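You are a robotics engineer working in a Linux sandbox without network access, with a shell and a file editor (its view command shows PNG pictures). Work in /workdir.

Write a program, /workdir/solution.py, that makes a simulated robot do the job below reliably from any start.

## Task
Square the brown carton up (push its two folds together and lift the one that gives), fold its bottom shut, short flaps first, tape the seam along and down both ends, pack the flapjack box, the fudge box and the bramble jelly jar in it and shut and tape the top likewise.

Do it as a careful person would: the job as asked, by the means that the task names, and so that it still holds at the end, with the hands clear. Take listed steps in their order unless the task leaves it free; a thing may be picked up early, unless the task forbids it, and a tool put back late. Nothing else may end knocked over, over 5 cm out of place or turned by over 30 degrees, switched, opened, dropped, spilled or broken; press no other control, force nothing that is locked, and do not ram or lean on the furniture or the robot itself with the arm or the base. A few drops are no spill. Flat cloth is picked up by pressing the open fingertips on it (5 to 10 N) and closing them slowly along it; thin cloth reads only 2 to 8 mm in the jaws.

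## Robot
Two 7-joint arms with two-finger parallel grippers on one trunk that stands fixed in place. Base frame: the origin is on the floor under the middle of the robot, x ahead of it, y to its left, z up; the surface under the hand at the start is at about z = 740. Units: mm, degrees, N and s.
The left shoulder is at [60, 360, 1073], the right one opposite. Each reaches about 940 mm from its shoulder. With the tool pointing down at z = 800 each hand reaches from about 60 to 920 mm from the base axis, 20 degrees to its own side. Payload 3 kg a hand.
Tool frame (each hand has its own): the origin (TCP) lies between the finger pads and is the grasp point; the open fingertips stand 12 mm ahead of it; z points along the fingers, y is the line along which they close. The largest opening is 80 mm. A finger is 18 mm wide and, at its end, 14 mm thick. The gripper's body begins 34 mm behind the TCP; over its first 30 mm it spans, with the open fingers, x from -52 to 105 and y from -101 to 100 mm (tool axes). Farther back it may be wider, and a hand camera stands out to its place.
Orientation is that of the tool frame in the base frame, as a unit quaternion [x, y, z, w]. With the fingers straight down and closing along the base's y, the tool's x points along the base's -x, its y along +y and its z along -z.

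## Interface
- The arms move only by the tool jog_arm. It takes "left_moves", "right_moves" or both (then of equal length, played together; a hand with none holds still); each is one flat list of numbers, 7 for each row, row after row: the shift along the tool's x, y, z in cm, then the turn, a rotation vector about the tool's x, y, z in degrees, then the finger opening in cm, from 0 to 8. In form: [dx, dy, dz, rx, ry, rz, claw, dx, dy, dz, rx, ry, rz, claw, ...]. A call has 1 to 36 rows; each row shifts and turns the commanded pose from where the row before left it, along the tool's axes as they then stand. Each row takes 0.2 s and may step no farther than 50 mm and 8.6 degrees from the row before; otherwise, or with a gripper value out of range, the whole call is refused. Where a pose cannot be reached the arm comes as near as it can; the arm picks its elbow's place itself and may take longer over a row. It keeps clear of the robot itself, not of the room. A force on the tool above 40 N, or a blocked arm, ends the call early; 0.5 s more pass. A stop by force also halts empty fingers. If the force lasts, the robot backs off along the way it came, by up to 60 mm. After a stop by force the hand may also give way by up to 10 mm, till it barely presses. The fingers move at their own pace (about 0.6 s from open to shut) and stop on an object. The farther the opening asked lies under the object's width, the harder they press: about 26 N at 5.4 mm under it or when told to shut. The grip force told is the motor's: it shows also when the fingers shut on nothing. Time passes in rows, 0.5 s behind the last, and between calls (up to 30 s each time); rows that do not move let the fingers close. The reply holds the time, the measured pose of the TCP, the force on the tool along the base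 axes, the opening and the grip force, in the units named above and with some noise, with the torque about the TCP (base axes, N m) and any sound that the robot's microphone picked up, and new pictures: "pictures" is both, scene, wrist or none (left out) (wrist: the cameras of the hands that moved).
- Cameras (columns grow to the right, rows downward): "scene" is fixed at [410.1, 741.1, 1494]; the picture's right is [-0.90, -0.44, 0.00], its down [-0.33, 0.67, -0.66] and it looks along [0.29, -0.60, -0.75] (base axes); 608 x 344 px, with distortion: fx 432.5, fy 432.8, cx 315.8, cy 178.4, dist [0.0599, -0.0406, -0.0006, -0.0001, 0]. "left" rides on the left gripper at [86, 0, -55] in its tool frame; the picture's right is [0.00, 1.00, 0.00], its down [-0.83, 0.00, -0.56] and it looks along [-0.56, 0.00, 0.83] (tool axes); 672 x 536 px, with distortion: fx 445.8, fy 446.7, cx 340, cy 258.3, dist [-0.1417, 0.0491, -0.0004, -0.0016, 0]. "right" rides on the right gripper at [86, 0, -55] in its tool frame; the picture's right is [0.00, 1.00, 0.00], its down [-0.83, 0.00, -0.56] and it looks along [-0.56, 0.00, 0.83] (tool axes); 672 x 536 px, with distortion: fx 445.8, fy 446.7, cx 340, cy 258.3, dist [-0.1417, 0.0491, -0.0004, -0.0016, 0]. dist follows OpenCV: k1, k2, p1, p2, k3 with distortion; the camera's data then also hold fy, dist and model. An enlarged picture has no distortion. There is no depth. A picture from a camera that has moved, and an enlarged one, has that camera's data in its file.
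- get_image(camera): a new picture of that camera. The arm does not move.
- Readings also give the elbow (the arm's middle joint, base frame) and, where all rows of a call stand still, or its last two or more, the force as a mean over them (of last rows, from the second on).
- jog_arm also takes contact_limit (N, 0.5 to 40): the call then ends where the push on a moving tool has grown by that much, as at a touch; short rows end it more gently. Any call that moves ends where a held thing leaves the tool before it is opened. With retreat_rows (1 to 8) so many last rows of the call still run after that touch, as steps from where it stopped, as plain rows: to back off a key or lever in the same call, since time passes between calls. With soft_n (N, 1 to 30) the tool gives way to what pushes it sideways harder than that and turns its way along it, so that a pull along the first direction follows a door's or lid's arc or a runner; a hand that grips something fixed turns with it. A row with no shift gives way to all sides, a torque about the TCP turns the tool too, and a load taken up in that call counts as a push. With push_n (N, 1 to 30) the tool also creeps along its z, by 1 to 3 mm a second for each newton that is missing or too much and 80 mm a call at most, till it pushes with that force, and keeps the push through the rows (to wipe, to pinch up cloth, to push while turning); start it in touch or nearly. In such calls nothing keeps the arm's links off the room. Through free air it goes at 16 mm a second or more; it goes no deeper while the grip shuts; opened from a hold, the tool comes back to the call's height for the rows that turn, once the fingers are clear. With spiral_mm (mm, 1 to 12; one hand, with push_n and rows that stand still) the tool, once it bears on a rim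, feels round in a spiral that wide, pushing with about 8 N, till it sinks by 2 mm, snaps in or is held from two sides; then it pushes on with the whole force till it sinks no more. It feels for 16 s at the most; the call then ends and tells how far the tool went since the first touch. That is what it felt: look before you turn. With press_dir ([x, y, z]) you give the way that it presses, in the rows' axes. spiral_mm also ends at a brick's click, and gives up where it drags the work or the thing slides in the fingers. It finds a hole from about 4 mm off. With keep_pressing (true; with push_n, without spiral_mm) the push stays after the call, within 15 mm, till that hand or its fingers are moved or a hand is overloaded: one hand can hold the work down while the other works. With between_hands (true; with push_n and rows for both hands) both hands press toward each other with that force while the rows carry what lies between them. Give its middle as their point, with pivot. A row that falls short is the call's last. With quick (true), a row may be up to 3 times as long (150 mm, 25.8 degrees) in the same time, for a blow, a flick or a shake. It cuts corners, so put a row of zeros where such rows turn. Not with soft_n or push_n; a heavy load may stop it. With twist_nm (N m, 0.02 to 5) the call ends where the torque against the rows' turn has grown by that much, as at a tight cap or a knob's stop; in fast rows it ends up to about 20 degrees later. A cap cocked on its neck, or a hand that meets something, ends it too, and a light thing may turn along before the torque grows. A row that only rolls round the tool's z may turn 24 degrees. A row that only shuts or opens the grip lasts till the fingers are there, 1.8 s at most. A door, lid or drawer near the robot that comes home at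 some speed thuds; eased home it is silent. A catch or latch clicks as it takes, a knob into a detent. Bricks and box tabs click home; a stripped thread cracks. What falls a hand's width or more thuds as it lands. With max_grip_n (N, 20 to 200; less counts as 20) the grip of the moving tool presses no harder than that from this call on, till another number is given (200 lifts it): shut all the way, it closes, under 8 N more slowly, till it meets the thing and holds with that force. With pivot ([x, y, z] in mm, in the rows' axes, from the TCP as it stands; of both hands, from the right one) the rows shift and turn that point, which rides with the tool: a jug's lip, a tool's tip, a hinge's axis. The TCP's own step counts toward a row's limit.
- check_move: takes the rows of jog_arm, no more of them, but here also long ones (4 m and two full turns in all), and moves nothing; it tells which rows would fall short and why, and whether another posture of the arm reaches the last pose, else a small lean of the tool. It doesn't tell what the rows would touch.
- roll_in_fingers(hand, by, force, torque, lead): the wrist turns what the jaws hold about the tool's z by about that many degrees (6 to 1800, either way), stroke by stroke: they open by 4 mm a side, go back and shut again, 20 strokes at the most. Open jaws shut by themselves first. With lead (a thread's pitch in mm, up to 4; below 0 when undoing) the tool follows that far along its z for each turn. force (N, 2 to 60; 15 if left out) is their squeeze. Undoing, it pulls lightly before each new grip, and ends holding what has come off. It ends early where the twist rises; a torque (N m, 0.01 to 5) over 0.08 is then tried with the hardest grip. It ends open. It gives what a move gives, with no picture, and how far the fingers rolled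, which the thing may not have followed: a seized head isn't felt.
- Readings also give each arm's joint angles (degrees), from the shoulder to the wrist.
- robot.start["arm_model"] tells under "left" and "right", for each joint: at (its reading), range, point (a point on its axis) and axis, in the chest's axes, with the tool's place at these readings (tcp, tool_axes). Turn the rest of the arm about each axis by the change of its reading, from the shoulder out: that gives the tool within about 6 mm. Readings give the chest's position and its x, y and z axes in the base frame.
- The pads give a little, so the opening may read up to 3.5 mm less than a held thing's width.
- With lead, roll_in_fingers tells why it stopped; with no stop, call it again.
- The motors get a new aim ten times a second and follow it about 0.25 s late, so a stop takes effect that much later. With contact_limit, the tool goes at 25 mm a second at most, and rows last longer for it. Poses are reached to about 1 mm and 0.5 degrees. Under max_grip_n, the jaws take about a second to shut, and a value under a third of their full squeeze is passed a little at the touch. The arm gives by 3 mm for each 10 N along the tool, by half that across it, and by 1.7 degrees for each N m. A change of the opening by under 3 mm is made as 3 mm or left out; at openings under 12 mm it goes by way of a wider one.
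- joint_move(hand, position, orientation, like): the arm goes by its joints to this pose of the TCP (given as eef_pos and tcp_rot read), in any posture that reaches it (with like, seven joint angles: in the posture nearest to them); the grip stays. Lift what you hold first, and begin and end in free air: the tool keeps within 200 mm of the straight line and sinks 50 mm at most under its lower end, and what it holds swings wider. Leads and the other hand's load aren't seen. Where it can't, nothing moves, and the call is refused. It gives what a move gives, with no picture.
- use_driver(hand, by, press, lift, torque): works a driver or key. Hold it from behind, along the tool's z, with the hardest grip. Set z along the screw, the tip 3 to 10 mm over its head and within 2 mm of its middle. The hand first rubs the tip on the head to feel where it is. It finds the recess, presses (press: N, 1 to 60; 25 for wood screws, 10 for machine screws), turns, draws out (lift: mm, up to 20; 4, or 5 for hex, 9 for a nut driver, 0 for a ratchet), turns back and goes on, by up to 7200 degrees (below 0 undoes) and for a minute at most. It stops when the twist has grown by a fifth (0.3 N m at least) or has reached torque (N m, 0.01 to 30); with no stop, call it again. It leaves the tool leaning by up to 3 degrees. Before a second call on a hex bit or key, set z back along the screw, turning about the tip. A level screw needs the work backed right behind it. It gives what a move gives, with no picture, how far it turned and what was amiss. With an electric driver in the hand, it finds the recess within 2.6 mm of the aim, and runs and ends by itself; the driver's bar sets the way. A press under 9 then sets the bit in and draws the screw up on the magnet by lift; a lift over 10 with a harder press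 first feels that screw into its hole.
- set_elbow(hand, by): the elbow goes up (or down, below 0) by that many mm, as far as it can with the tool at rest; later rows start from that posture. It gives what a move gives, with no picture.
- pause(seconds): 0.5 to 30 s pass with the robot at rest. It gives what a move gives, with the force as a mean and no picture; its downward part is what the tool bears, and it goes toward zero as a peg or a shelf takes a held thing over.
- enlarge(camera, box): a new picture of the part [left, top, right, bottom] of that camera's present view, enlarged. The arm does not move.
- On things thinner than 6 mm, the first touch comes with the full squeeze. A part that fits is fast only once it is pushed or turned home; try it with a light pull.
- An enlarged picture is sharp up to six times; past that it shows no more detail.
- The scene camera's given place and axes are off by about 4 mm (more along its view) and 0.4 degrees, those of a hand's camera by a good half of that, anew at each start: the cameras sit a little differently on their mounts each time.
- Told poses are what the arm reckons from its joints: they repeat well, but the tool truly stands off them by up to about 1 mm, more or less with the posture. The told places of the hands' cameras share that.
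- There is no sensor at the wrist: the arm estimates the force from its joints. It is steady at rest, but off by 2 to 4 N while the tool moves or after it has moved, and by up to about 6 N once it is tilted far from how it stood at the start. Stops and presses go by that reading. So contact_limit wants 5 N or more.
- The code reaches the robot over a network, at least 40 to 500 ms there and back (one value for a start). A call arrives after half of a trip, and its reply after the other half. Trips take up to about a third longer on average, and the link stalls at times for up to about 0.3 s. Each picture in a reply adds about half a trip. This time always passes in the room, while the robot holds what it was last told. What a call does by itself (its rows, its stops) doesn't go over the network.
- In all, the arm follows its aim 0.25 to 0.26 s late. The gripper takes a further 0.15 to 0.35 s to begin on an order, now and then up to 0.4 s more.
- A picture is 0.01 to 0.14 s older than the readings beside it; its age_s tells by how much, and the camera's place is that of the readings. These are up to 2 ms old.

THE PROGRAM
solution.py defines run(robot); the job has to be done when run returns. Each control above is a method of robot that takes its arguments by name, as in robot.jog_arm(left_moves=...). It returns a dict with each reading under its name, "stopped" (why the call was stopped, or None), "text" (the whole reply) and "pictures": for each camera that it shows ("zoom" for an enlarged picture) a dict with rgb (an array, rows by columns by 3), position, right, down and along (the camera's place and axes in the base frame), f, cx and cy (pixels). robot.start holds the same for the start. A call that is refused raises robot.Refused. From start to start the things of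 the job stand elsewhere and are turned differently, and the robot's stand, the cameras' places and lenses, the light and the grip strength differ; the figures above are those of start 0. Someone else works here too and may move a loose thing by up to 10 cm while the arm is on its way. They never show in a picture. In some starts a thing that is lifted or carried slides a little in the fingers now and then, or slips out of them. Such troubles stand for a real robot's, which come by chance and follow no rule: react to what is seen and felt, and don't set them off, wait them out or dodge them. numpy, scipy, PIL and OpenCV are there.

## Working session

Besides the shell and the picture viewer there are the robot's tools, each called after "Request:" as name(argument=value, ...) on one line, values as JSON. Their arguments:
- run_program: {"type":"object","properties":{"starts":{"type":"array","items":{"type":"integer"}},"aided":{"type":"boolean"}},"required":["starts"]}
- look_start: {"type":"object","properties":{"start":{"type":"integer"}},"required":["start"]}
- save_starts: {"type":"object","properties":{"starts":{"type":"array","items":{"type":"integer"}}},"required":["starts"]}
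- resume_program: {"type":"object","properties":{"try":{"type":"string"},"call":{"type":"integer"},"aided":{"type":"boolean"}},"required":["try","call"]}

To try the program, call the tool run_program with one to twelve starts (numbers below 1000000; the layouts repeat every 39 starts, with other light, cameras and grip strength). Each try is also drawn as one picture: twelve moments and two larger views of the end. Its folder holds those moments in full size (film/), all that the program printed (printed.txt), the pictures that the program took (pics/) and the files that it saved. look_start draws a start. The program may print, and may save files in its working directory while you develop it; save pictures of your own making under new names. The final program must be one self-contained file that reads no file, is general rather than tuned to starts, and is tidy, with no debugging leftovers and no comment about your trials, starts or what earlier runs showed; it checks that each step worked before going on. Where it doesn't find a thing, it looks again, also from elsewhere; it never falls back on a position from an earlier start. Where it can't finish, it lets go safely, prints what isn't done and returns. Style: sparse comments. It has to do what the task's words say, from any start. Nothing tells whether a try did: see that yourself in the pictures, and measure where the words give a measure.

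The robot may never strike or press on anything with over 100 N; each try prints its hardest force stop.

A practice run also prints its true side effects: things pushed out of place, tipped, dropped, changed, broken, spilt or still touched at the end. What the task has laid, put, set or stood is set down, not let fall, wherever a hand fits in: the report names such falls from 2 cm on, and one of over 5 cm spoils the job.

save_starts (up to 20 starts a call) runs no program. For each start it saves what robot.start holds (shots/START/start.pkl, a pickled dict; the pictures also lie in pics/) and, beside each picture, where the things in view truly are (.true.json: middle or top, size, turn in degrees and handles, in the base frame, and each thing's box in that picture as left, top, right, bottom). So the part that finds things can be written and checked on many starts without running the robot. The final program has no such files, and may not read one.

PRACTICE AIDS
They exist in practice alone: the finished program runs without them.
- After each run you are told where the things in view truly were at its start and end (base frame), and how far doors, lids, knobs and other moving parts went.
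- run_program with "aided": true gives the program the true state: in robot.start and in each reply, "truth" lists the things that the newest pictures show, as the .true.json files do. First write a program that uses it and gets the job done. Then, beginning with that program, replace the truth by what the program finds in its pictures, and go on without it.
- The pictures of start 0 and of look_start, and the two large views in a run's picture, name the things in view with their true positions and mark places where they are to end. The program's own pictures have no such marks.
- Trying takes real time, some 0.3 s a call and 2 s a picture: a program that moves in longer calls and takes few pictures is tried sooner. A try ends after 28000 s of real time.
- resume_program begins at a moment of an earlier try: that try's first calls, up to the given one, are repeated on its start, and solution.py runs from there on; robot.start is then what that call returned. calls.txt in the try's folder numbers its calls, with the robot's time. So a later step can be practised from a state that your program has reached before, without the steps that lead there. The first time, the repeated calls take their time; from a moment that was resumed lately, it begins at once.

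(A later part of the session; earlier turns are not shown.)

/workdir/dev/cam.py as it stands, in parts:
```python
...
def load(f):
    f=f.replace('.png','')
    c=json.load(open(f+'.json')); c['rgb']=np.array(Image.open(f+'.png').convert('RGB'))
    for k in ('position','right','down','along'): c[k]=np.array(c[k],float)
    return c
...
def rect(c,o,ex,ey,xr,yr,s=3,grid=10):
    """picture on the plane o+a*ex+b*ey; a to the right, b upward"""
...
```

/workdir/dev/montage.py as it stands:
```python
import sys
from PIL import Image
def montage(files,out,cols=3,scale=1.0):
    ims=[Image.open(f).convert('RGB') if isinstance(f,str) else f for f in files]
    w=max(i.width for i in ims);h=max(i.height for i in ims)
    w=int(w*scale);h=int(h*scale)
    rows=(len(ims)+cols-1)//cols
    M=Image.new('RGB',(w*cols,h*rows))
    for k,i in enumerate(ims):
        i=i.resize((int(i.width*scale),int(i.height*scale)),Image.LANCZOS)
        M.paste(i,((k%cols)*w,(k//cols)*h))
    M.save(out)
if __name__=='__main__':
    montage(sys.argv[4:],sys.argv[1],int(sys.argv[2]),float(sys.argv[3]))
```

View /workdir/tmp/m.png

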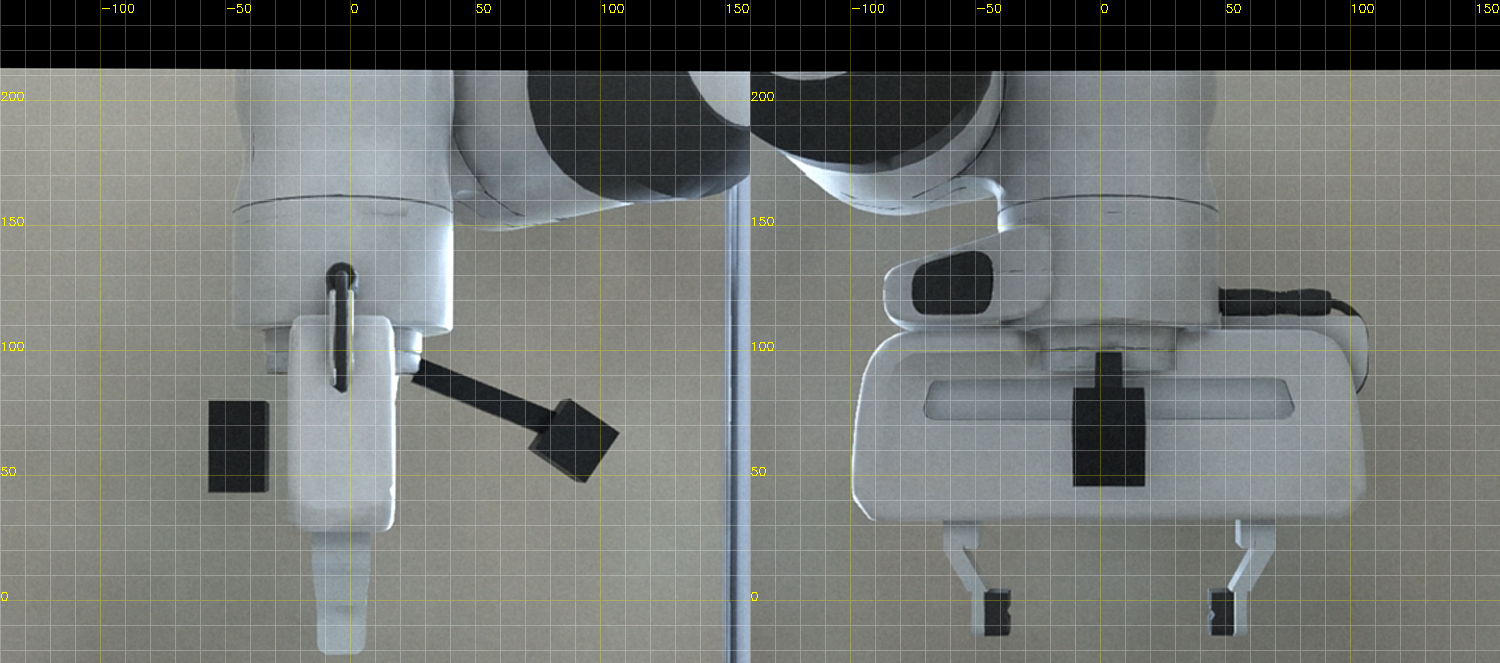

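```bash
cd /workdir
cat > dev/lib1.py <<'E'
import numpy as np, cv2, pickle
from scipy.spatial.transform import Rotation as Rot
np.set_printoptions(precision=1, suppress=True, linewidth=200)
LOG=open('log.txt','w')
def log(*a):
    print(*a,file=LOG,flush=True)
def unit(v):
    v=np.asarray(v,float); return v/np.linalg.norm(v)
def frame(z,x=None,y=None):
    z=unit(z)
    if x is not None:
        x=np.asarray(x,float); x=unit(x-z*(x@z)); y=np.cross(z,x)
    else:
        y=np.asarray(y,float); y=unit(y-z*(y@z)); x=np.cross(y,z)
    return np.column_stack([x,y,z])
def rot(axis,deg): return Rot.from_rotvec(unit(axis)*np.radians(deg)).as_matrix()
def V(*a): return np.array(a,float)
X,Y,Z=np.eye(3)
sin=lambda d: np.sin(np.radians(d)); cos=lambda d: np.cos(np.radians(d))
DOWN=frame(-Z,x=-X)
CAMP=np.array([86,0,-55.]); CAMA=np.array([-0.561,0,0.828])
H=('left','right')
STD=('time','eef_pos','tcp_rot','contact_force','wrist_torque','gripper_width','grasp_force','joint angles','elbow','chest','text','pictures','truth','stopped','arm_model')
class B:
    def __init__(s,robot):
        s.r=robot; s.last=robot.start; s.T={}; s.n=0
        s.cmd={h:s.meas(h) for h in H}
        s.grip={h:s.last[h+'_gripper_width'] for h in H}
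        s.take(robot.start); s.F0={h:np.zeros(3) for h in H}
    def take(s,r):
        if 'left_eef_pos' in r: s.last=r
        t=r.get('truth')
        if t:
            for a in (t['things'] if isinstance(t,dict) else t): s.T[a['name'].replace('brown carton ','')]=a
        return r
    def call(s,name,**kw):
        s.n+=1
        return s.take(getattr(s.r,name)(**kw))
    def meas(s,h):
        return np.array(s.last[h+'_eef_pos'],float),Rot.from_quat(s.last[h+'_tcp_rot']).as_matrix()
    def F(s,h): return np.array(s.last[h+'_contact_force'])-s.F0[h]
    def tare(s):
        s.call('pause',seconds=0.5)
        s.F0={h:np.array(s.last[h+'_contact_force']) for h in H}
    def play(s,step=45,astep=8,tag='',quiet=False,left=None,right=None,**kw):
        paths={h:p for h,p in zip(H,(left,right)) if p}
        cur={h:s.cmd[h] for h in paths}; rows={h:[] for h in paths}; poses={h:[] for h in paths}
        for k in range(len(next(iter(paths.values())))):
            seg={};n=1
            for h,path in paths.items():
                w=path[k]; p=np.asarray(w[0],float); R=w[1]
                if len(w)>2 and w[2] is not None: s.grip[h]=w[2]
                rv=Rot.from_matrix(cur[h][1].T@R).as_rotvec()
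                seg[h]=(p,R,rv)
                n=int(max(n,np.ceil(np.linalg.norm(p-cur[h][0])/step),np.ceil(np.degrees(np.linalg.norm(rv))/astep)))
            for h,(p,R,rv) in seg.items():
                p0,R0=cur[h]
                for i in range(n):
                    Ri=R0@Rot.from_rotvec(rv*i/n).as_matrix()
                    rows[h].append(list(Ri.T@(p-p0)/n/10)+list(np.degrees(rv)/n)+[min(8,s.grip[h]/10)])
                    poses[h].append((p0+(p-p0)*(i+1)/n,R0@Rot.from_rotvec(rv*(i+1)/n).as_matrix()))
                cur[h]=(p,R)
        N=len(next(iter(rows.values()))); ok=True
        for i in range(0,N,36):
            r=s.call('jog_arm',**{h+'_moves':[float(v) for q in rows[h][i:i+36] for v in q] for h in paths},**kw)
            extra={k:v for k,v in r.items() if not any(t in k for t in STD)}
            short=[h for h in paths if any(k.startswith(h) and 'reach' in k for k in extra)]
            for h in paths:
                s.cmd[h]=poses[h][min(N,i+36)-1]
            txt=' | '.join(f"{h[0]} p{s.meas(h)[0]} e{s.meas(h)[0]-s.cmd[h][0]} F{s.F(h)} w{r[h+'_gripper_width']:.0f}" for h in paths)
            if not quiet or r['stopped'] or extra: log(s.n,tag,txt,r['stopped'] or '',extra or '')
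            if r['stopped'] or short or 'push_n' in kw or 'soft_n' in kw:
                for h in paths: s.cmd[h]=s.meas(h)
                if r['stopped'] or short: ok=False; break
        return ok
    def go(s,h,p=None,R=None,g=None,**kw):
        return s.play(**{h:[(s.cmd[h][0] if p is None else p,s.cmd[h][1] if R is None else R,g)]},**kw)
    def rel(s,h,d,**kw): return s.go(h,s.cmd[h][0]+np.asarray(d,float),**kw)
    def q(s,h): return np.array(s.last[h+'_joint angles'])
    def lookpose(s,target,along,dist,xhint):
        R=frame(along,x=xhint)@frame(CAMA,x=[1,0,0]).T
        return np.asarray(target,float)-unit(along)*dist-R@CAMP,R
    def look(s,h,*a,**kw):
        return s.go(h,*s.lookpose(*a),**kw)
    def pic(s,cam='scene'):
        return s.call('get_image',camera=cam)['pictures'][cam]
    def state(s,tag=''):
        c=s.T.get('brown carton',{})
        log('   ',tag,'C',c.get('centre'),c.get('yaw'),c.get('tilt'),' '.join(''.join(w[0] for w in n.split())+'=%d'%t['now'] for n,t in sorted(s.T.items()) if 'now' in t))
E
cat > dev/e1.py <<'E'
def run(robot):
    b=B(robot); b.state()
    c=V(*b.T['brown carton']['centre']); x=c[0]; yl=c[1]+115; yh=c[1]-115
    RL=frame(V(0,-sin(45),-cos(45)),x=-Y); RR=frame(V(0,sin(20),-cos(20)),x=Y)
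    RR=frame(V(0,sin(20),-cos(20)),x=-Y)
    tip=lambda R,p,sx: p-R@V(sx*9,0,12)
    b.play(left=[(V(x,yl+30,900),RL,60)],right=[(V(x,yh-160-30,900),RR,60)])
    log(b.q('left'),b.q('right'))
    b.pic(); b.state()
    b.play(left=[(tip(RL,V(x,yl+8,754),-1),RL)],right=[(tip(RR,V(x,yh-160-30,753.5),1),RR)],step=25)
    b.tare()
    b.go('left',tip(RL,V(x,yl+1,767),1),step=5); b.state()
    p0=tip(RR,V(x,yh-160,759.7),-1)
    b.go('right',p0,step=5); b.state()
    for d in (2,4,6):
        b.go('right',p0+V(0,d,0),step=5); b.state()
    b.pic()
    for a in (3,6,10,15,20,30,40,50,60,70,80):
        b.go('right',p0+V(0,160*(1-cos(a))+4,160*sin(a)),step=5); b.state(a)
        if a in(10,30,60,80): b.pic(); b.state()
    for a in (70,60,50,40,30):
        b.go('right',p0+V(0,160*(1-cos(a))+4,160*sin(a)),step=10); b.state(a)
    b.rel('right',V(0,-40,20)); b.pic(); b.state()
E
cat dev/lib1.py dev/e1.py > solution.py
```

```text
(no output)
```

Request:
run_program(starts=[30], aided=true)

```text
start 30: the program ran to its end; ended at 49 s after 32 calls; force stops 0; side effects: none; picture: runs/007_start30/film.png
truly, at the start (base frame, mm): brown carton middle [632.0, 126.0, 754.0], turned -90.0 degrees; flapjack box middle [642.0, 387.0, 772.0], turned 146.0 degrees; brown carton inside top [587.0, 126.0, 835.0], turned -90.0 degrees; fudge box middle [484.0, 296.0, 770.0], turned 45.0 degrees; bramble jelly jar middle [773.0, 326.0, 783.0], turned 125.0 degrees; brown carton back wall middle [632.0, -34.0, 763.0], turned to 178.0 degrees (shut 90.0, open 0.0); brown carton back bottom flap middle [541.0, -34.0, 763.0], turned to 0.0 degrees (shut 90.0, open 0.0); brown carton back top flap middle [723.0, -34.0, 763.0], turned to 0.0 degrees (shut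 90.0, open 0.0); packing board middle [632.0, 26.0, 746.0], turned -90.0 degrees; brown carton front bottom flap middle [541.0, 126.0, 754.0], turned to 0.0 degrees (shut 90.0, open 0.0); brown carton left wall middle [632.0, 161.0, 760.0], turned to 2.0 degrees (shut 90.0, open 0.0); brown carton front top flap middle [723.0, 126.0, 754.0], turned to 0.0 degrees (shut 90.0, open 0.0); brown carton left bottom flap middle [545.0, 161.0, 760.0], turned to 0.0 degrees (shut 90.0, open 0.0); brown carton left top flap middle [719.0, 161.0, 760.0], turned to 0.0 degrees (shut 90.0, open 0.0); blue tape gun middle [636.0, -277.0, 781.0], turned 5.0 degrees; apple middle [398.0, 754.0, 827.0], turned -160.0 degrees
truly, at the end (base frame, mm): brown carton middle [632.0, 126.0, 754.0], turned -90.0 degrees; flapjack box middle [642.0, 387.0, 772.0], turned 146.0 degrees; brown carton inside top [587.0, 126.0, 835.0], turned -90.0 degrees; fudge box middle [484.0, 296.0, 770.0], turned 45.0 degrees; bramble jelly jar middle [773.0, 326.0, 783.0], turned 125.0 degrees; brown carton left wall middle [632.0, 161.0, 760.0], turned to 2.0 degrees (shut 90.0, open 0.0); brown carton left top flap middle [719.0, 161.0, 760.0], turned to 0.0 degrees (shut 90.0, open 0.0); blue tape gun middle [637.0, -271.0, 781.0], turned 6.0 degrees; brown carton left bottom flap middle [545.0, 161.0, 760.0], turned to 0.0 degrees (shut 90.0, open 0.0); brown carton right wall middle [632.0, -69.0, 757.0], turned to 2.0 degrees (shut 90.0, open 0.0); brown carton front top flap middle [723.0, 126.0, 754.0], turned to 0.0 degrees (shut 90.0, open 0.0); brown carton front bottom flap middle [541.0, 126.0, 754.0], turned to 0.0 degrees (shut 90.0, open 0.0); brown carton back wall middle [632.0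, -34.0, 763.0], turned to 178.0 degrees (shut 90.0, open 0.0); brown carton right top flap middle [719.0, -69.0, 757.0], turned to -0.0 degrees (shut 90.0, open 0.0); brown carton right bottom flap middle [545.0, -69.0, 757.0], turned to -0.0 degrees (shut 90.0, open 0.0); brown carton back top flap middle [723.0, -34.0, 763.0], turned to 0.0 degrees (shut 90.0, open 0.0)
truly, parts that move: brown carton back wall turns from 90 (shut) to 0 (open) degrees: 178 at the start, 178 to 178 on the way, 178 at the end; brown carton back bottom flap turns from 90 (shut) to 0 (open) degrees: 0 at the start, 0 to 0 on the way, 0 at the end; brown carton back top flap turns from 90 (shut) to 0 (open) degrees: 0 at the start, 0 to 0 on the way, 0 at the end; brown carton front bottom flap turns from 90 (shut) to 0 (open) degrees: 0 at the start, 0 to 0 on the way, 0 at the end; brown carton left wall turns from 90 (shut) to 0 (open) degrees: 2 at the start, 2 to 2 on the way, 2 at the end; brown carton front top flap turns from 90 (shut) to 0 (open) degrees: 0 at the start, 0 to 0 on the way, 0 at the end; brown carton left bottom flap turns from 90 (shut) to 0 (open) degrees: 0 at the start, 0 to 0 on the way, 0 at the end; brown carton left top flap turns from 90 (shut) to 0 (open) degrees: 0 at the start, 0 to 0 on the way, 0 at the end
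```

```bash
cd /workdir; grep -v '^   ' runs/007_start30/log.txt | head -16;  python3 dev/montage.py tmp/m.png 2 1 runs/007_start30/pics/0{02,11,20,27}*scene.png 2>/dev/null || ls runs/007_start30/pics
```

```text
1  l p[614.1 287.5 916.2] e[-17.9  16.5  16.2] F[ 0.2 -0.8  0.6] w60 | r p[ 630.6 -162.5  913. ] e[-1.4 16.5 13. ] F[ 0.6 -1.2  0.6] w60 stopped in row 13 (right hand): the arm was blocked (forearm on something outside); the commanded pose is now the measured one {"left joints allow a turn about the tool's z of": [320.0, -70.0], "right joints allow a turn about the tool's z of": [210.0, -180.0], 'the right forearm leant on something, up to 36 N': '', 'stops so far': 1}
[-13.1  19.6  10.5 119.8  46.3  58.2  47.1] [ -3.5  20.5  20.4 120.   18.   35.7 -80.4]
3  l p[615.5 286.3 912.2] e[-16.5  35.2 143.4] F[ 1.4 -0.4  1.3] w60 | r p[ 630.  -161.8  907.8] e[ -2.   12.8 139.9] F[-0.4 -2.7 -1. ] w60 stopped in row 2 (right hand): the arm was blocked (forearm on something outside); the commanded pose is now the measured one {"left joints allow a turn about the tool's z of": [320.0, -70.0], "right joints allow a turn about the tool's z of": [210.0, -180.0], 'the right forearm leant on something, up to 49 N': '', 'hardest press of base, trunk or arm so far': '42 N', 'stops so far': 2}
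5  l p[632.3 256.2 769.7] e[ 0.3 -0.6  0.6] F[-0.3  0.1  2.4] w60  {"left joints allow a turn about the tool's z of": [310.0, -80.0], 'hardest press of base, trunk or arm so far': '42 N', 'stops so far': 2}
6  r p[ 634.8 -164.6  782. ] e[ 2.8 -3.  14.1] F[-6.2 -0.2 27.5] w60  {"right joints allow a turn about the tool's z of": [230.0, -170.0], 'hardest press of base, trunk or arm so far': '42 N', 'stops so far': 2}
7  r p[ 635.3 -164.3  782. ] e[ 3.3 -4.7 14.1] F[-6.1 -4.6 27.8] w60  {"right joints allow a turn about the tool's z of": [230.0, -170.0], 'hardest press of base, trunk or arm so far': '42 N', 'stops so far': 2}
8  r p[ 635.9 -163.3  782.1] e[ 3.9 -5.7 14.2] F[-3.8 -6.3 27.1] w60  {"right joints allow a turn about the tool's z of": [230.0, -170.0], 'hardest press of base, trunk or arm so far': '42 N', 'stops so far': 2}
9  r p[ 636.5 -158.3  782.4] e[ 4.5 -2.7 14.5] F[-0.4 -0.6 24.5] w60  {"right joints allow a turn about the tool's z of": [230.0, -170.0], 'hardest press of base, trunk or arm so far': '42 N', 'stops so far': 2}
11  r p[ 634.9 -157.6  784.6] e[ 2.9 -0.3  8.3] F[-0.1  3.3 14.4] w60  {"right joints allow a turn about the tool's z of": [230.0, -170.0], 'hardest press of base, trunk or arm so far': '42 N', 'stops so far': 2}
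12  r p[ 633.5 -157.8  787.7] e[ 1.5 -1.1  3.1] F[1.7 2.7 5.4] w60  {"right joints allow a turn about the tool's z of": [230.0, -170.0], 'hardest press of base, trunk or arm so far': '42 N', 'stops so far': 2}
13  r p[ 632.8 -156.4  796.2] e[ 0.8 -1.3  0.5] F[0.7 0.3 1.2] w60  {"right joints allow a turn about the tool's z of": [230.0, -170.0], 'hardest press of base, trunk or arm so far': '42 N', 'stops so far': 2}
15  r p[ 632.5 -153.6  810. ] e[ 0.5 -1.5  0.7] F[-0.4  0.4  0.3] w60  {"right joints allow a turn about the tool's z of": [230.0, -170.0], 'hardest press of base, trunk or arm so far': '42 N', 'stops so far': 2}
16  r p[ 633.1 -148.9  824.1] e[ 1.1 -1.   1.5] F[1.6 0.3 0.1] w60  {"right joints allow a turn about the tool's z of": [220.0, -180.0], 'hardest press of base, trunk or arm so far': '42 N', 'stops so far': 2}
17  r p[ 633.  -137.6  848.7] e[ 1.  -1.5  0.8] F[ 1.1  2.  -0.2] w60  {"right joints allow a turn about the tool's z of": [220.0, -180.0], 'hardest press of base, trunk or arm so far': '42 N', 'stops so far': 2}
19  r p[ 632.8 -121.5  872.1] e[ 0.8 -1.4  1.4] F[ 0.3 -0.6 -0.3] w60  {"right joints allow a turn about the tool's z of": [220.0, -180.0], 'hardest press of base, trunk or arm so far': '42 N', 'stops so far': 2}
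20  r p[ 633.3 -102.   891.9] e[ 1.3 -1.6  1.4] F[ 0.1 -0.5  0. ] w60  {"right joints allow a turn about the tool's z of": [210.0, -180.0], 'hardest press of base, trunk or arm so far': '42 N', 'stops so far': 2}
000_left.json
000_left.png
000_right.json
000_right.png
000_scene.json
000_scene.png
002_scene.json
002_scene.png
012_scene.json
012_scene.png
016_scene.json
016_scene.png
020_scene.json
020_scene.png
025_scene.json
025_scene.png
028_scene.json
028_scene.png
036_scene.json
036_scene.png
```

```bash
cd /workdir; cat > dev/kin.py <<'E'
import numpy as np
from scipy.spatial.transform import Rotation as Rot
# Panda, modified DH
DH=[(0,333,0),(0,0,-90),(0,316,90),(82.5,0,90),(-82.5,384,-90),(0,0,90),(88,0,90)]
def chain(q):
    T=np.eye(4); out=[]
    for (a,d,al),t in zip(DH,np.radians(q)):
        ca,sa=np.cos(np.radians(al)),np.sin(np.radians(al)); c,s=np.cos(t),np.sin(t)
        T=T@np.array([[c,-s,0,a],[s*ca,c*ca,-sa,-d*sa],[s*sa,c*sa,ca,d*ca],[0,0,0,1]]); out.append(T)
    return out
if __name__=='__main__':
    import pickle
    np.set_printoptions(precision=3,suppress=True,linewidth=200)
    d=pickle.load(open('shots/0/start.pkl','rb'))
    for h,sg in (('left',[-1,1,-1,-1,-1,1,-1]),('right',[1,1,1,-1,1,1,1])):
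        m=d['arm_model'][h]; q=np.array(m['at'])*sg
        Ts=chain(q); b=np.array([60,360 if h=='left' else -360,-333])
        for T,p,a in zip(Ts,m['point'],m['axis']): print(T[:3,3]+b,p,T[:3,2],a)
        print(Ts[-1][:3,:3].T@np.array(m['tool_axes']).T, Ts[-1][:3,:3].T@(np.array(m['tcp'])-b-Ts[-1][:3,3]))
E
python3 dev/kin.py
```

```text
[ 60. 360.   0.] [60.0, 360.0, 0.0] [0. 0. 1.] [0.0, 0.0, -1.0]
[ 60. 360.   0.] [60.0, 360.0, 0.0] [0.039 0.999 0.   ] [0.0387, 0.9993, 0.0]
[-104.515  366.378  269.722] [-104.5, 366.4, 269.7] [-0.521  0.02   0.854] [0.5206, -0.0201, -0.8536]
[-34.145 363.779 312.705] [-34.1, 363.8, 312.7] [-0.037 -0.999  0.001] [0.0373, 0.9993, -0.0008]
[334.751 349.864 178.6  ] [334.8, 349.9, 178.6] [ 0.847 -0.032 -0.531] [-0.8466, 0.032, 0.5312]
[334.751 349.864 178.6  ] [334.8, 349.9, 178.6] [-0.038 -0.999  0.001] [0.0375, 0.9993, -0.0005]
[373.147 348.379  99.432] [422.6, 346.5, 71.5] [-0.899  0.034 -0.437] [0.0012, 0.0005, 1.0]
[[-0.438  0.02   0.899]
 [ 0.02  -0.999  0.032]
 [ 0.899  0.032  0.438]] [136.571   4.868  11.429]
[  60. -360.    0.] [60.0, -360.0, 0.0] [0. 0. 1.] [0.0, 0.0, 1.0]
[  60. -360.    0.] [60.0, -360.0, 0.0] [-0.594  0.804  0.   ] [-0.5941, 0.8044, 0.0]
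[  77.2   -347.296  315.276] [77.2, -347.3, 315.3] [0.054 0.04  0.998] [0.0545, 0.0402, 0.9977]
[ 138.942 -292.861  309.714] [139.0, -292.9, 309.7] [ 0.661 -0.75  -0.006] [-0.661, 0.7503, 0.0058]
[418.453 -45.67  187.106] [418.5, -45.7, 187.1] [ 0.646  0.573 -0.505] [0.6458, 0.5729, -0.5047]
[418.453 -45.67  187.106] [418.5, -45.7, 187.1] [ 0.664 -0.748  0.001] [-0.6642, 0.7475, -0.0014]
[450.924 -16.965 110.518] [484.2, 12.5, 79.9] [-0.65  -0.579 -0.492] [-0.0008, -0.0025, -1.0]
[[-0.716 -0.251  0.651]
 [-0.251 -0.778 -0.576]
 [ 0.651 -0.576  0.494]] [101.442 -89.781  25.828]
```

```bash
cd /workdir; cat > dev/kin.py <<'E'
import numpy as np
from scipy.spatial.transform import Rotation as Rot
DH=[(0,0,0),(0,0,-90),(0,316,90),(82.5,0,90),(-82.5,384,-90),(0,0,90),(88,0,90)]
SG={'left':np.array([-1,1,-1,-1,-1,-1,-1]),'right':np.array([1,1,1,-1,1,-1,1])}
OFF=np.array([0,0,0,0,0,180,0])
BASE={'left':np.array([60,360,1073.]),'right':np.array([60,-360,1073.])}
LO=np.array([-164,-99,-164,6,-164,-33,-209.]); HI=np.array([164,99,164,174,164,179,119.])
def chain(h,q):
    T=np.eye(4); T[:3,3]=BASE[h]; out=[]
    for (a,d,al),t in zip(DH,np.radians(np.asarray(q)*SG[h]+OFF)):
        ca,sa=np.cos(np.radians(al)),np.sin(np.radians(al)); c,s=np.cos(t),np.sin(t)
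        T=T@np.array([[c,-s,0,a],[s*ca,c*ca,-sa,-d*sa],[s*sa,c*sa,ca,d*ca],[0,0,0,1]]); out.append(T)
    return out
if __name__=='__main__':
    import pickle
    np.set_printoptions(precision=3,suppress=True,linewidth=200)
    d=pickle.load(open('shots/0/start.pkl','rb'))
    for h in SG:
        m=d['arm_model'][h]
        Ts=chain(h,m['at'])
        print(Ts[-1][:3,:3].T@np.array(m['tool_axes']).T, Ts[-1][:3,:3].T@(np.array(m['tcp'])+[0,0,1073]-Ts[-1][:3,3]))
    for q in ([11.8, 20.8, -3.2, 95.4, 5.3, 94.9, 6.8],[-3.5,20.5,20.4,120,18,35.7,-80.4]):
        Ts=chain('right',q); print(Ts[4][:3,3],Ts[4][:3,1],Ts[3][:3,3],Ts[3][:3,2])
E
python3 dev/kin.py
```

```text
[[-1. -0.  0.]
 [ 0. -1.  0.]
 [ 0.  0.  1.]] [  0.068  -0.042 206.993]
[[-1.  0.  0.]
 [-0. -1. -0.]
 [ 0. -0.  1.]] [  0.034  -0.063 206.999]
[ 622.976 -269.337 1243.856] [-0.112  0.992  0.063] [ 246.16  -325.814 1339.154] [ 0.153 -0.988  0.02 ]
[ 537.883 -229.877 1106.291] [-0.023  0.948  0.316] [ 244.509 -342.474 1341.908] [ 0.269 -0.955 -0.122]
```

```bash
cd /workdir; python3 - <<'E'
import sys,pickle; sys.path.insert(0,'dev')
from cam import *
from montage import montage
l=load('runs/005_start0/pics/002_left')
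a=rect(l,[0,-435,0],[1,0,0],[0,0,1],(-200,1300),(600,1400),0.6,50)
Image.fromarray(a).save('tmp/a.png')
montage(['tmp/a.png','shots/14/pics/000_scene.png','shots/21/pics/000_scene.png','shots/22/pics/000_scene.png','shots/38/pics/000_scene.png','shots/18/pics/000_scene.png'],'tmp/m.png',2,1)
E
```

```text
(no output)
```

View /workdir/tmp/m.png

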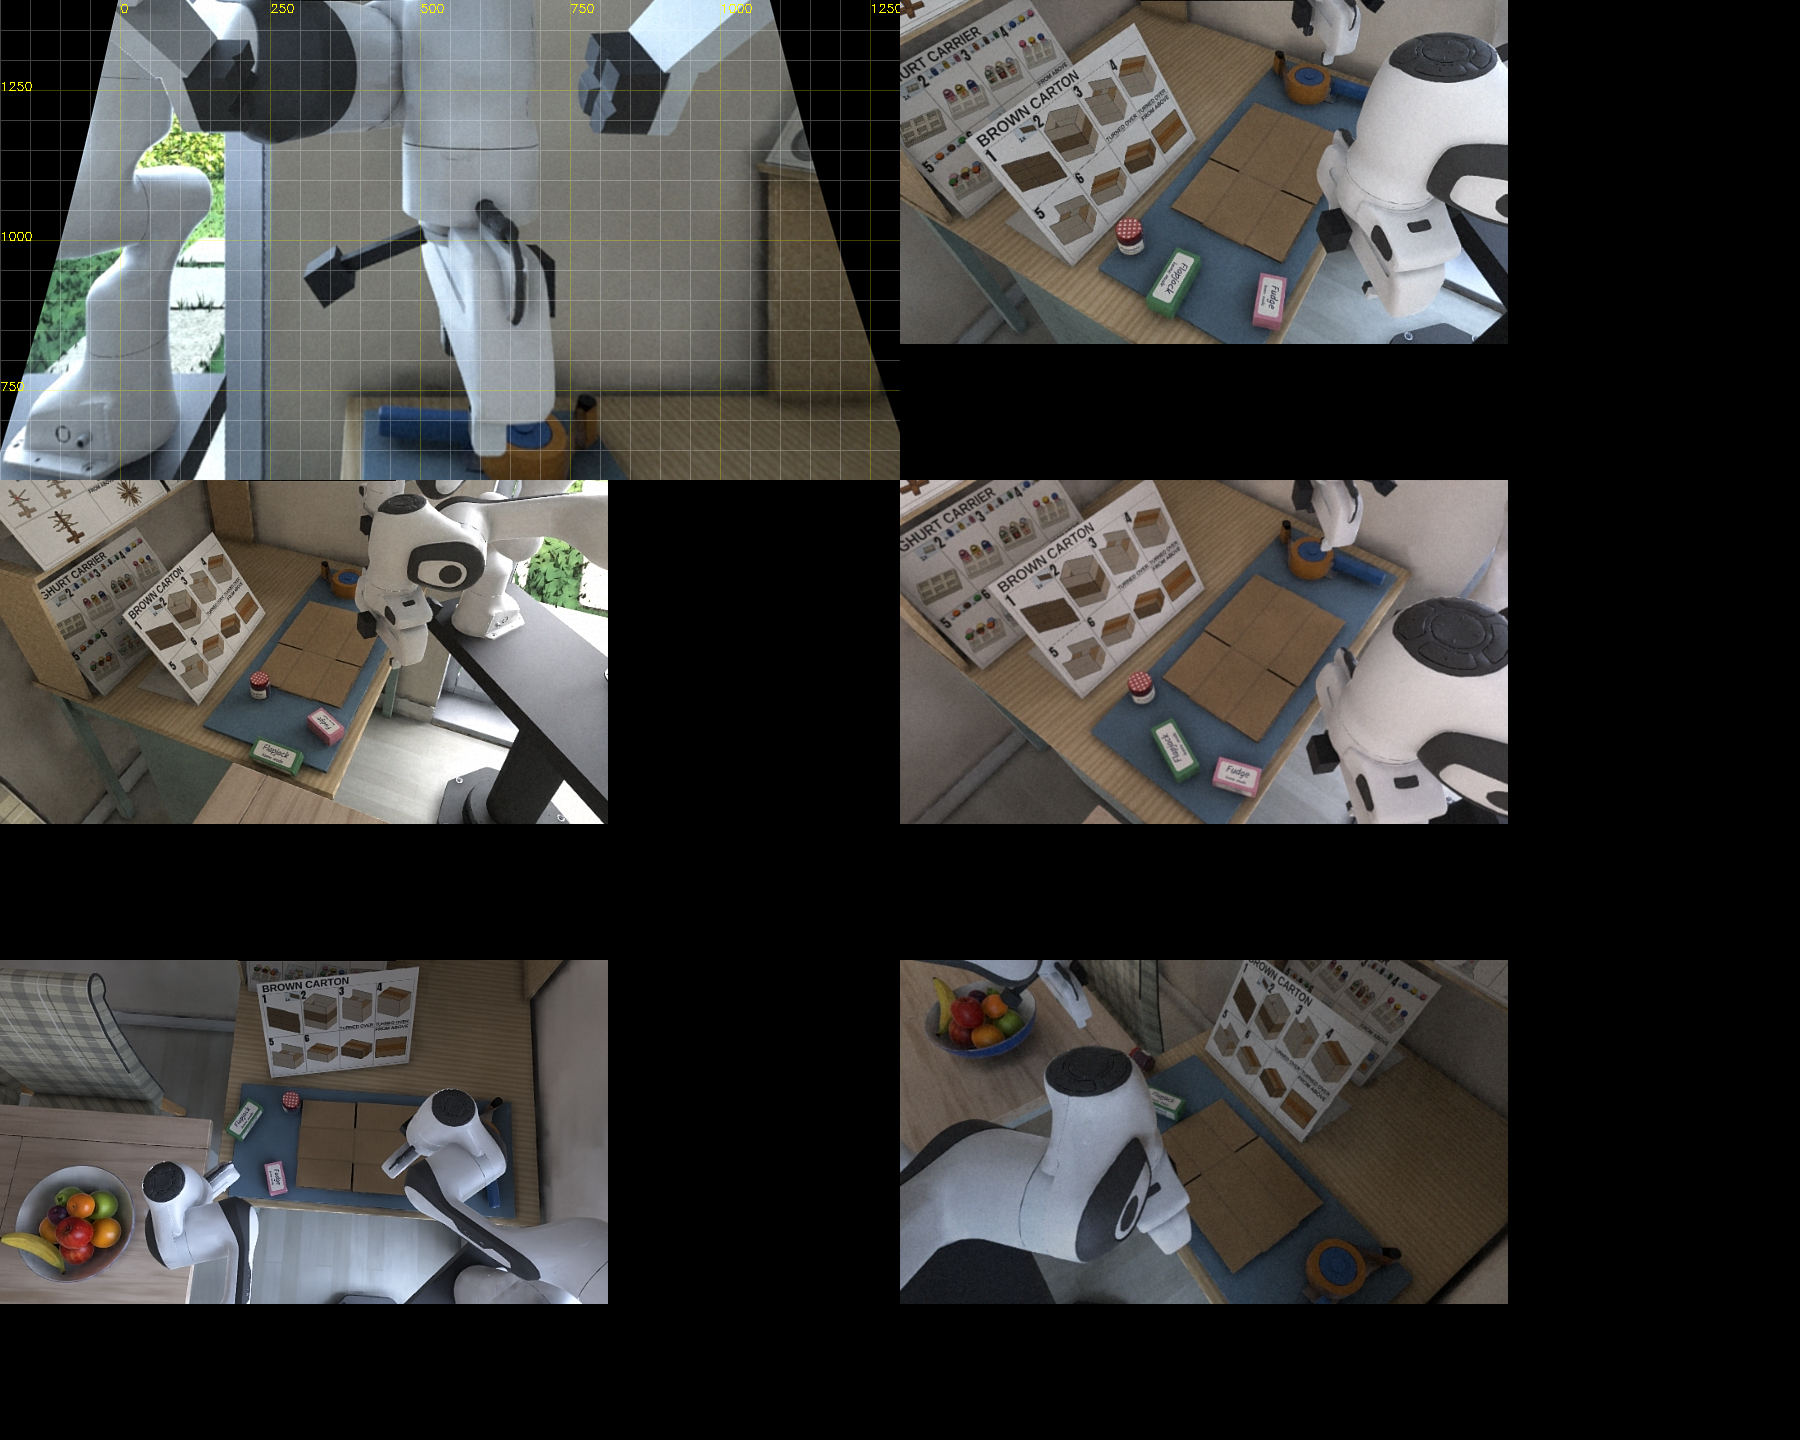

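```bash
cd /workdir
cat > dev/kin.py <<'E'
import numpy as np
from scipy.spatial.transform import Rotation as Rot
DH=[(0,0,0),(0,0,-90),(0,316,90),(82.5,0,90),(-82.5,384,-90),(0,0,90),(88,0,90)]
SG={'left':np.array([-1,1,-1,-1,-1,-1,-1]),'right':np.array([1,1,1,-1,1,-1,1])}
OFF=np.array([0,0,0,0,0,180,0])
BASE={'left':np.array([60,360,1073.]),'right':np.array([60,-360,1073.])}
LO=np.array([-164,-99,-164,6,-164,-33,-209.]); HI=np.array([164,99,164,174,164,179,119.])
def chain(h,q):
    T=np.eye(4); T[:3,3]=BASE[h]; out=[]
    for (a,d,al),t in zip(DH,np.radians(np.asarray(q)*SG[h]+OFF)):
        ca,sa=np.cos(np.radians(al)),np.sin(np.radians(al)); c,s=np.cos(t),np.sin(t)
        T=T@np.array([[c,-s,0,a],[s*ca,c*ca,-sa,-d*sa],[s*sa,c*sa,ca,d*ca],[0,0,0,1]]); out.append(T)
    return out
def fk(h,q,Ts=None):
    T=(Ts or chain(h,q))[-1]
    return T[:3,3]+207*T[:3,2],T[:3,:3]*[-1,-1,1]
def jac(h,q):
    Ts=chain(h,q); p,R=fk(h,q,Ts)
    A=np.array([T[:3,2] for T in Ts])*SG[h][:,None]; O=np.array([T[:3,3] for T in Ts])
    return np.vstack([np.cross(A,p-O).T/1000,A.T]),p,R
def step(h,q,p,R,it=4):
    q=np.array(q,float)
    for _ in range(it):
        J,p0,R0=jac(h,q)
        e=np.r_[(p-p0)/1000,Rot.from_matrix(R@R0.T).as_rotvec()]
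        q=q+np.degrees(J.T@np.linalg.solve(J@J.T+1e-5*np.eye(6),e))
    return q
def follow(h,q,p,R,n=30):
    p0,R0=fk(h,q); rv=Rot.from_matrix(R0.T@R).as_rotvec()
    for i in range(1,n+1): q=step(h,q,p0+(p-p0)*i/n,R0@Rot.from_rotvec(rv*i/n).as_matrix())
    return q
if __name__=='__main__':
    np.set_printoptions(precision=1,suppress=True,linewidth=200)
    for h,Q in (('right',[[36.4,3.9,4.9,116.4,-0.5,59.8,41.5],[42.3,57.3,2.7,27.6,-10.7,86.4,43.6],[11.8,20.8,-3.2,95.4,5.3,94.9,6.8],[9.6,48.4,-2.9,65.8,5.7,97.1,5.6],[38.1,20.8,-8.3,114.7,-28.8,67.7,48.1]]),
      ('left',[[2.2,-31.4,-0.1,153.5,0,58,2.1],[38.0,-40.8,-22.1,135.8,18.2,68.0,-69.6],[1.5,-31.6,0.8,153.8,0.6,57.9,2.3]]),('left',[[2.2,-31.4,-0.1,153.5,0,58,2.1],[-15.0,33.9,-14.5,124.9,80.7,138.9,24.3]])):
        for a,b in zip(Q,Q[1:]): print(follow(h,a,*fk(h,b)),b)
E
python3 dev/kin.py
```

```text
[ 42.5  56.9   2.1  28.3 -10.1  86.1  43.5] [42.3, 57.3, 2.7, 27.6, -10.7, 86.4, 43.6]
[ 3.1 20.9  6.8 95.4  2.6 94.7  9. ] [11.8, 20.8, -3.2, 95.4, 5.3, 94.9, 6.8]
[ 9.7 48.4 -3.1 65.8  5.8 97.1  5.5] [9.6, 48.4, -2.9, 65.8, 5.7, 97.1, 5.6]
[ 38.   20.8  -8.2 114.7 -28.8  67.7  48.1] [38.1, 20.8, -8.3, 114.7, -28.8, 67.7, 48.1]
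[ 38.2 -40.9 -22.3 135.8  18.   68.  -69.5] [38.0, -40.8, -22.1, 135.8, 18.2, 68.0, -69.6]
[  1.7 -31.6   0.6 153.8   0.5  57.9   2.4] [1.5, -31.6, 0.8, 153.8, 0.6, 57.9, 2.3]
[-14.1  34.  -15.5 124.9  81.  139.4  24.2] [-15.0, 33.9, -14.5, 124.9, 80.7, 138.9, 24.3]
```

```bash
cd /workdir
cat > dev/plan.py <<'E'
DH=[(0,0,0),(0,0,-90),(0,316,90),(82.5,0,90),(-82.5,384,-90),(0,0,90),(88,0,90)]
SG={'left':np.array([-1,1,-1,-1,-1,-1,-1]),'right':np.array([1,1,1,-1,1,-1,1])}
OFF=np.array([0,0,0,0,0,180,0])
BASE={'left':np.array([60,360,1073.]),'right':np.array([60,-360,1073.])}
LO=np.array([-164,-99,-164,6,-164,-33,-209.]); HI=np.array([164,99,164,174,164,179,119.])
ARM=np.array([(1,0,-120,0,62),(1,0,-170,0,62),(2,0,0,-100,62),(2,0,0,-55,57),(2,82,60,0,56),(2,82,20,0,56),(3,0,0,20,56),(3,0,0,60,56),(3,-82,95,0,58),(3,-82,55,0,56),
 (4,0,0,-220,56),(4,0,50,-180,46),(4,0,80,-130,36),(4,0,85,-70,40),(4,0,82,0,52),(4,0,30,0,52),(5,0,0,9,52),(5,88,35,0,48),(5,88,-15,0,48),(5,45,0,0,50)],float)
HAND=np.array([(0,0,-130,48),(0,0,-165,46),(0,-62,-128,26),(0,90,-115,15),(88,0,-64,20),(50,0,-82,8),(-41,0,-62,18)]+[(0,y,z,21) for y in(-81,-40,0,40,81) for z in(-54,-88)],float)
SPH=np.vstack([ARM,np.c_[np.full(len(HAND),6),-HAND[:,0],-HAND[:,1],HAND[:,2]+207,HAND[:,3]]])
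def chain(h,Q):
    Q=np.radians(np.atleast_2d(Q)*SG[h]+OFF); N=len(Q)
    T=np.tile(np.eye(4),(N,1,1)); T[:,:3,3]=BASE[h]; out=np.zeros((N,7,4,4))
    for j,(a,d,al) in enumerate(DH):
        ca,sa=cos(al),sin(al); c,s=np.cos(Q[:,j]),np.sin(Q[:,j]); M=np.zeros((N,4,4))
        M[:,0,0]=c;M[:,0,1]=-s;M[:,0,3]=a;M[:,1,0]=s*ca;M[:,1,1]=c*ca;M[:,1,2]=-sa;M[:,1,3]=-d*sa
        M[:,2,0]=s*sa;M[:,2,1]=c*sa;M[:,2,2]=ca;M[:,2,3]=d*ca;M[:,3,3]=1
        T=T@M; out[:,j]=T
    return out
def jac(h,Q):
    T=chain(h,Q); p=T[:,6,:3,3]+207*T[:,6,:3,2]; R=T[:,6,:3,:3]*[-1,-1,1]
    A=T[:,:,:3,2]*SG[h][:,None]
    return np.concatenate([np.cross(A,p[:,None]-T[:,:,:3,3])/1000,A],2).transpose(0,2,1),p,R
def solve(h,Q,p,R,it=3,cap=.35):
    Q=np.array(np.atleast_2d(Q),float)
    for k in range(it+1):
        J,p0,R0=jac(h,Q)
        e=np.c_[(p-p0)/1000,Rot.from_matrix(R@R0.transpose(0,2,1)).as_rotvec()]
        if k==it: break
        d=(J.transpose(0,2,1)@np.linalg.solve(J@J.transpose(0,2,1)+2e-5*np.eye(6),e[...,None]))[...,0]
        Q+=np.degrees(d*np.minimum(1,cap/(np.abs(d).max(1,keepdims=True)+1e-9)))
    return Q,np.linalg.norm(e[:,:3],axis=1)*1000+np.degrees(np.linalg.norm(e[:,3:],axis=1))
def spheres(h,Q):
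    T=chain(h,Q)[:,SPH[:,0].astype(int)]
    return np.einsum('nkij,kj->nki',T[:,:,:3,:3],SPH[:,1:4])+T[:,:,:3,3]
def dense(path,step=30,astep=8):
    out=[path[0][:2]]
    for a,b in zip(path,path[1:]):
        rv=Rot.from_matrix(a[1].T@b[1]).as_rotvec()
        n=int(max(1,np.ceil(np.linalg.norm(b[0]-a[0])/step),np.ceil(np.degrees(np.linalg.norm(rv))/astep)))
        out+=[(a[0]+(b[0]-a[0])*i/n,a[1]@Rot.from_rotvec(rv*i/n).as_matrix()) for i in range(1,n+1)]
    return out
def boxdist(P,lo,hi):
    d=np.maximum(np.array(lo)-P,P-np.array(hi))
    return np.linalg.norm(np.maximum(d,0),axis=-1)+np.minimum(d.max(-1),0)
class Room:
    """board frame: x = v away from the robot, y = u to the left"""
    def __init__(s,c,yaw):
        s.o=V(c[0],c[1],0); s.R=rot(Z,yaw)
    def W(s,p): return s.o+np.asarray(p,float)@s.R.T
    def L(s,p): return (np.asarray(p,float)-s.o)@s.R
    def clear(s,P):
        P=s.L(P)
        d=np.minimum.reduce([boxdist(P,(-335,-2000,0),(2000,-450,3000)),P[...,1]+620,
            boxdist(P,(-200,-450,0),(900,460,752))+25,boxdist(P,(-1500,470,0),(20,2000,780)),boxdist(P,(-440,590,0),(-120,920,930)),boxdist(P,(480,-500,0),(900,500,1600)),
            boxdist((P-V(215,0,740))@rot(Y,-58),(0,-60,-200),(310,400,0))])
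        return d-SPH[:,4]
def margin(Q): return np.minimum(Q-LO,HI-Q).min(-1)
_rng=np.random.default_rng(0)
SEEDS=np.array([[a,b,c,d,0,70,0] for a in(-70,-35,0,35,70,100) for b in(-25,25,60) for c in(-90,-60,-30,0,30,60,90) for d in (100,)],float)
def postures(h,p,R):
    S=np.vstack([SEEDS+[0,0,0,0,e,0,f] for e,f in((0,-45),(80,-45),(-80,-45))])
    Q,e=solve(h,S,p,R,it=25)
    Q=(Q-(LO+HI)/2+180)%360-180+(LO+HI)/2
    Q=Q[(e<.5)&(margin(Q)>2)]
    _,i=np.unique(np.round(Q/8),axis=0,return_index=True)
    return Q[i]
def rate(h,room,Q,path,other=None):
    worst=np.full((len(Q),3),1e3); Q0=Q
    for p,R in dense(path):
        Q1,e=solve(h,Q,p,R); jump=np.abs(Q1-Q).max(1); Q=Q1
        P=spheres(h,Q); c=room.clear(P).min(1)
        if other is not None:
            c=np.minimum(c,(np.linalg.norm(P[:,:,None]-other[None,None],axis=-1)-SPH[:,4,None]-SPH[:,4]).min((1,2)))
        m=np.minimum(np.minimum(margin(Q),Q[:,3]-25),np.where(e>1,-e,1e3))
        worst=np.minimum(worst,np.c_[c,m,40-jump])
    return worst,Q
def choose(h,room,path,near=None,other=None):
    Q=postures(h,*path[0][:2])
    if not len(Q): return None,None
    w,_=rate(h,room,Q,path,other)
    sc=np.minimum(np.minimum(w[:,0]/40,w[:,1]/20),np.minimum(w[:,2]/15,1))
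    if near is not None: sc=sc-np.linalg.norm(Q-near,axis=1)/500
    i=np.argmax(sc); return Q[i],w[i]
def setup(b,h,room,path):
    q,w=choose(h,room,path,b.q(h))
    p,R=path[0][:2]
    r=b.call('joint_move',hand=h,position=[float(v) for v in p],orientation=[float(v) for v in Rot.from_matrix(R).as_quat()],like=[float(v) for v in q])
    b.cmd[h]=(np.array(p,float),R)
    log(b.n,'setup',h,q,w,'->',b.q(h),b.meas(h)[0]-p,r['stopped'] or '')
E
python3 - <<'E'
import re
s=open('/workdir/dev/lib1.py').read()
s=s.replace("'stopped','arm_model')","'stopped','arm_model','joints allow','so far')")
open('/workdir/dev/lib1.py','w').write(s)
E
cat > dev/e1.py <<'E'
def run(robot):
    b=B(robot); b.state(); t=b.T['packing board']; room=Room(t['centre'],t['yaw']+90)
    c=V(*b.T['brown carton']['centre']); x=c[0]; yl=c[1]+115; yh=c[1]-115
    RL=frame(V(0,-sin(45),-cos(45)),x=-Y); RR=frame(V(0,sin(5),-cos(5)),x=-Y)
    tip=lambda R,p,sx: p-R@V(sx*9,0,12)
    p0=tip(RR,V(x,yh-160,754.5),-1)
    setup(b,'right',room,[(p0+V(0,-10,150),RR),(p0,RR),(p0+V(0,160,160),RR)])
    setup(b,'left',room,[(V(x,yl+20,920),RL),(V(x,yl+20,770),RL)])
    b.play(left=[(tip(RL,V(x,yl+8,767),1),RL,60)],right=[(p0+V(0,-10,0),RR,60)],step=25)
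    b.tare()
    b.go('left',tip(RL,V(x,yl+1,767),1),step=5); b.state()
    for d in (0,2,4,6):
        b.go('right',p0+V(0,d,0),step=5); b.state()
    b.pic()
    for a in (3,6,10,15,20,30,40,50,60,70,80):
        b.go('right',p0+V(0,160*(1-cos(a))+6,160*sin(a)),step=5); b.state(a)
        if a in(10,30,80): b.pic(); b.state()
    for a in (70,60,50,40,30):
        b.go('right',p0+V(0,160*(1-cos(a))+4,160*sin(a)),step=10); b.state(a)
    b.rel('right',V(0,-40,20)); b.pic(); b.state()
E
cat dev/lib1.py dev/plan.py dev/e1.py > solution.py
```

```text
(no output)
```

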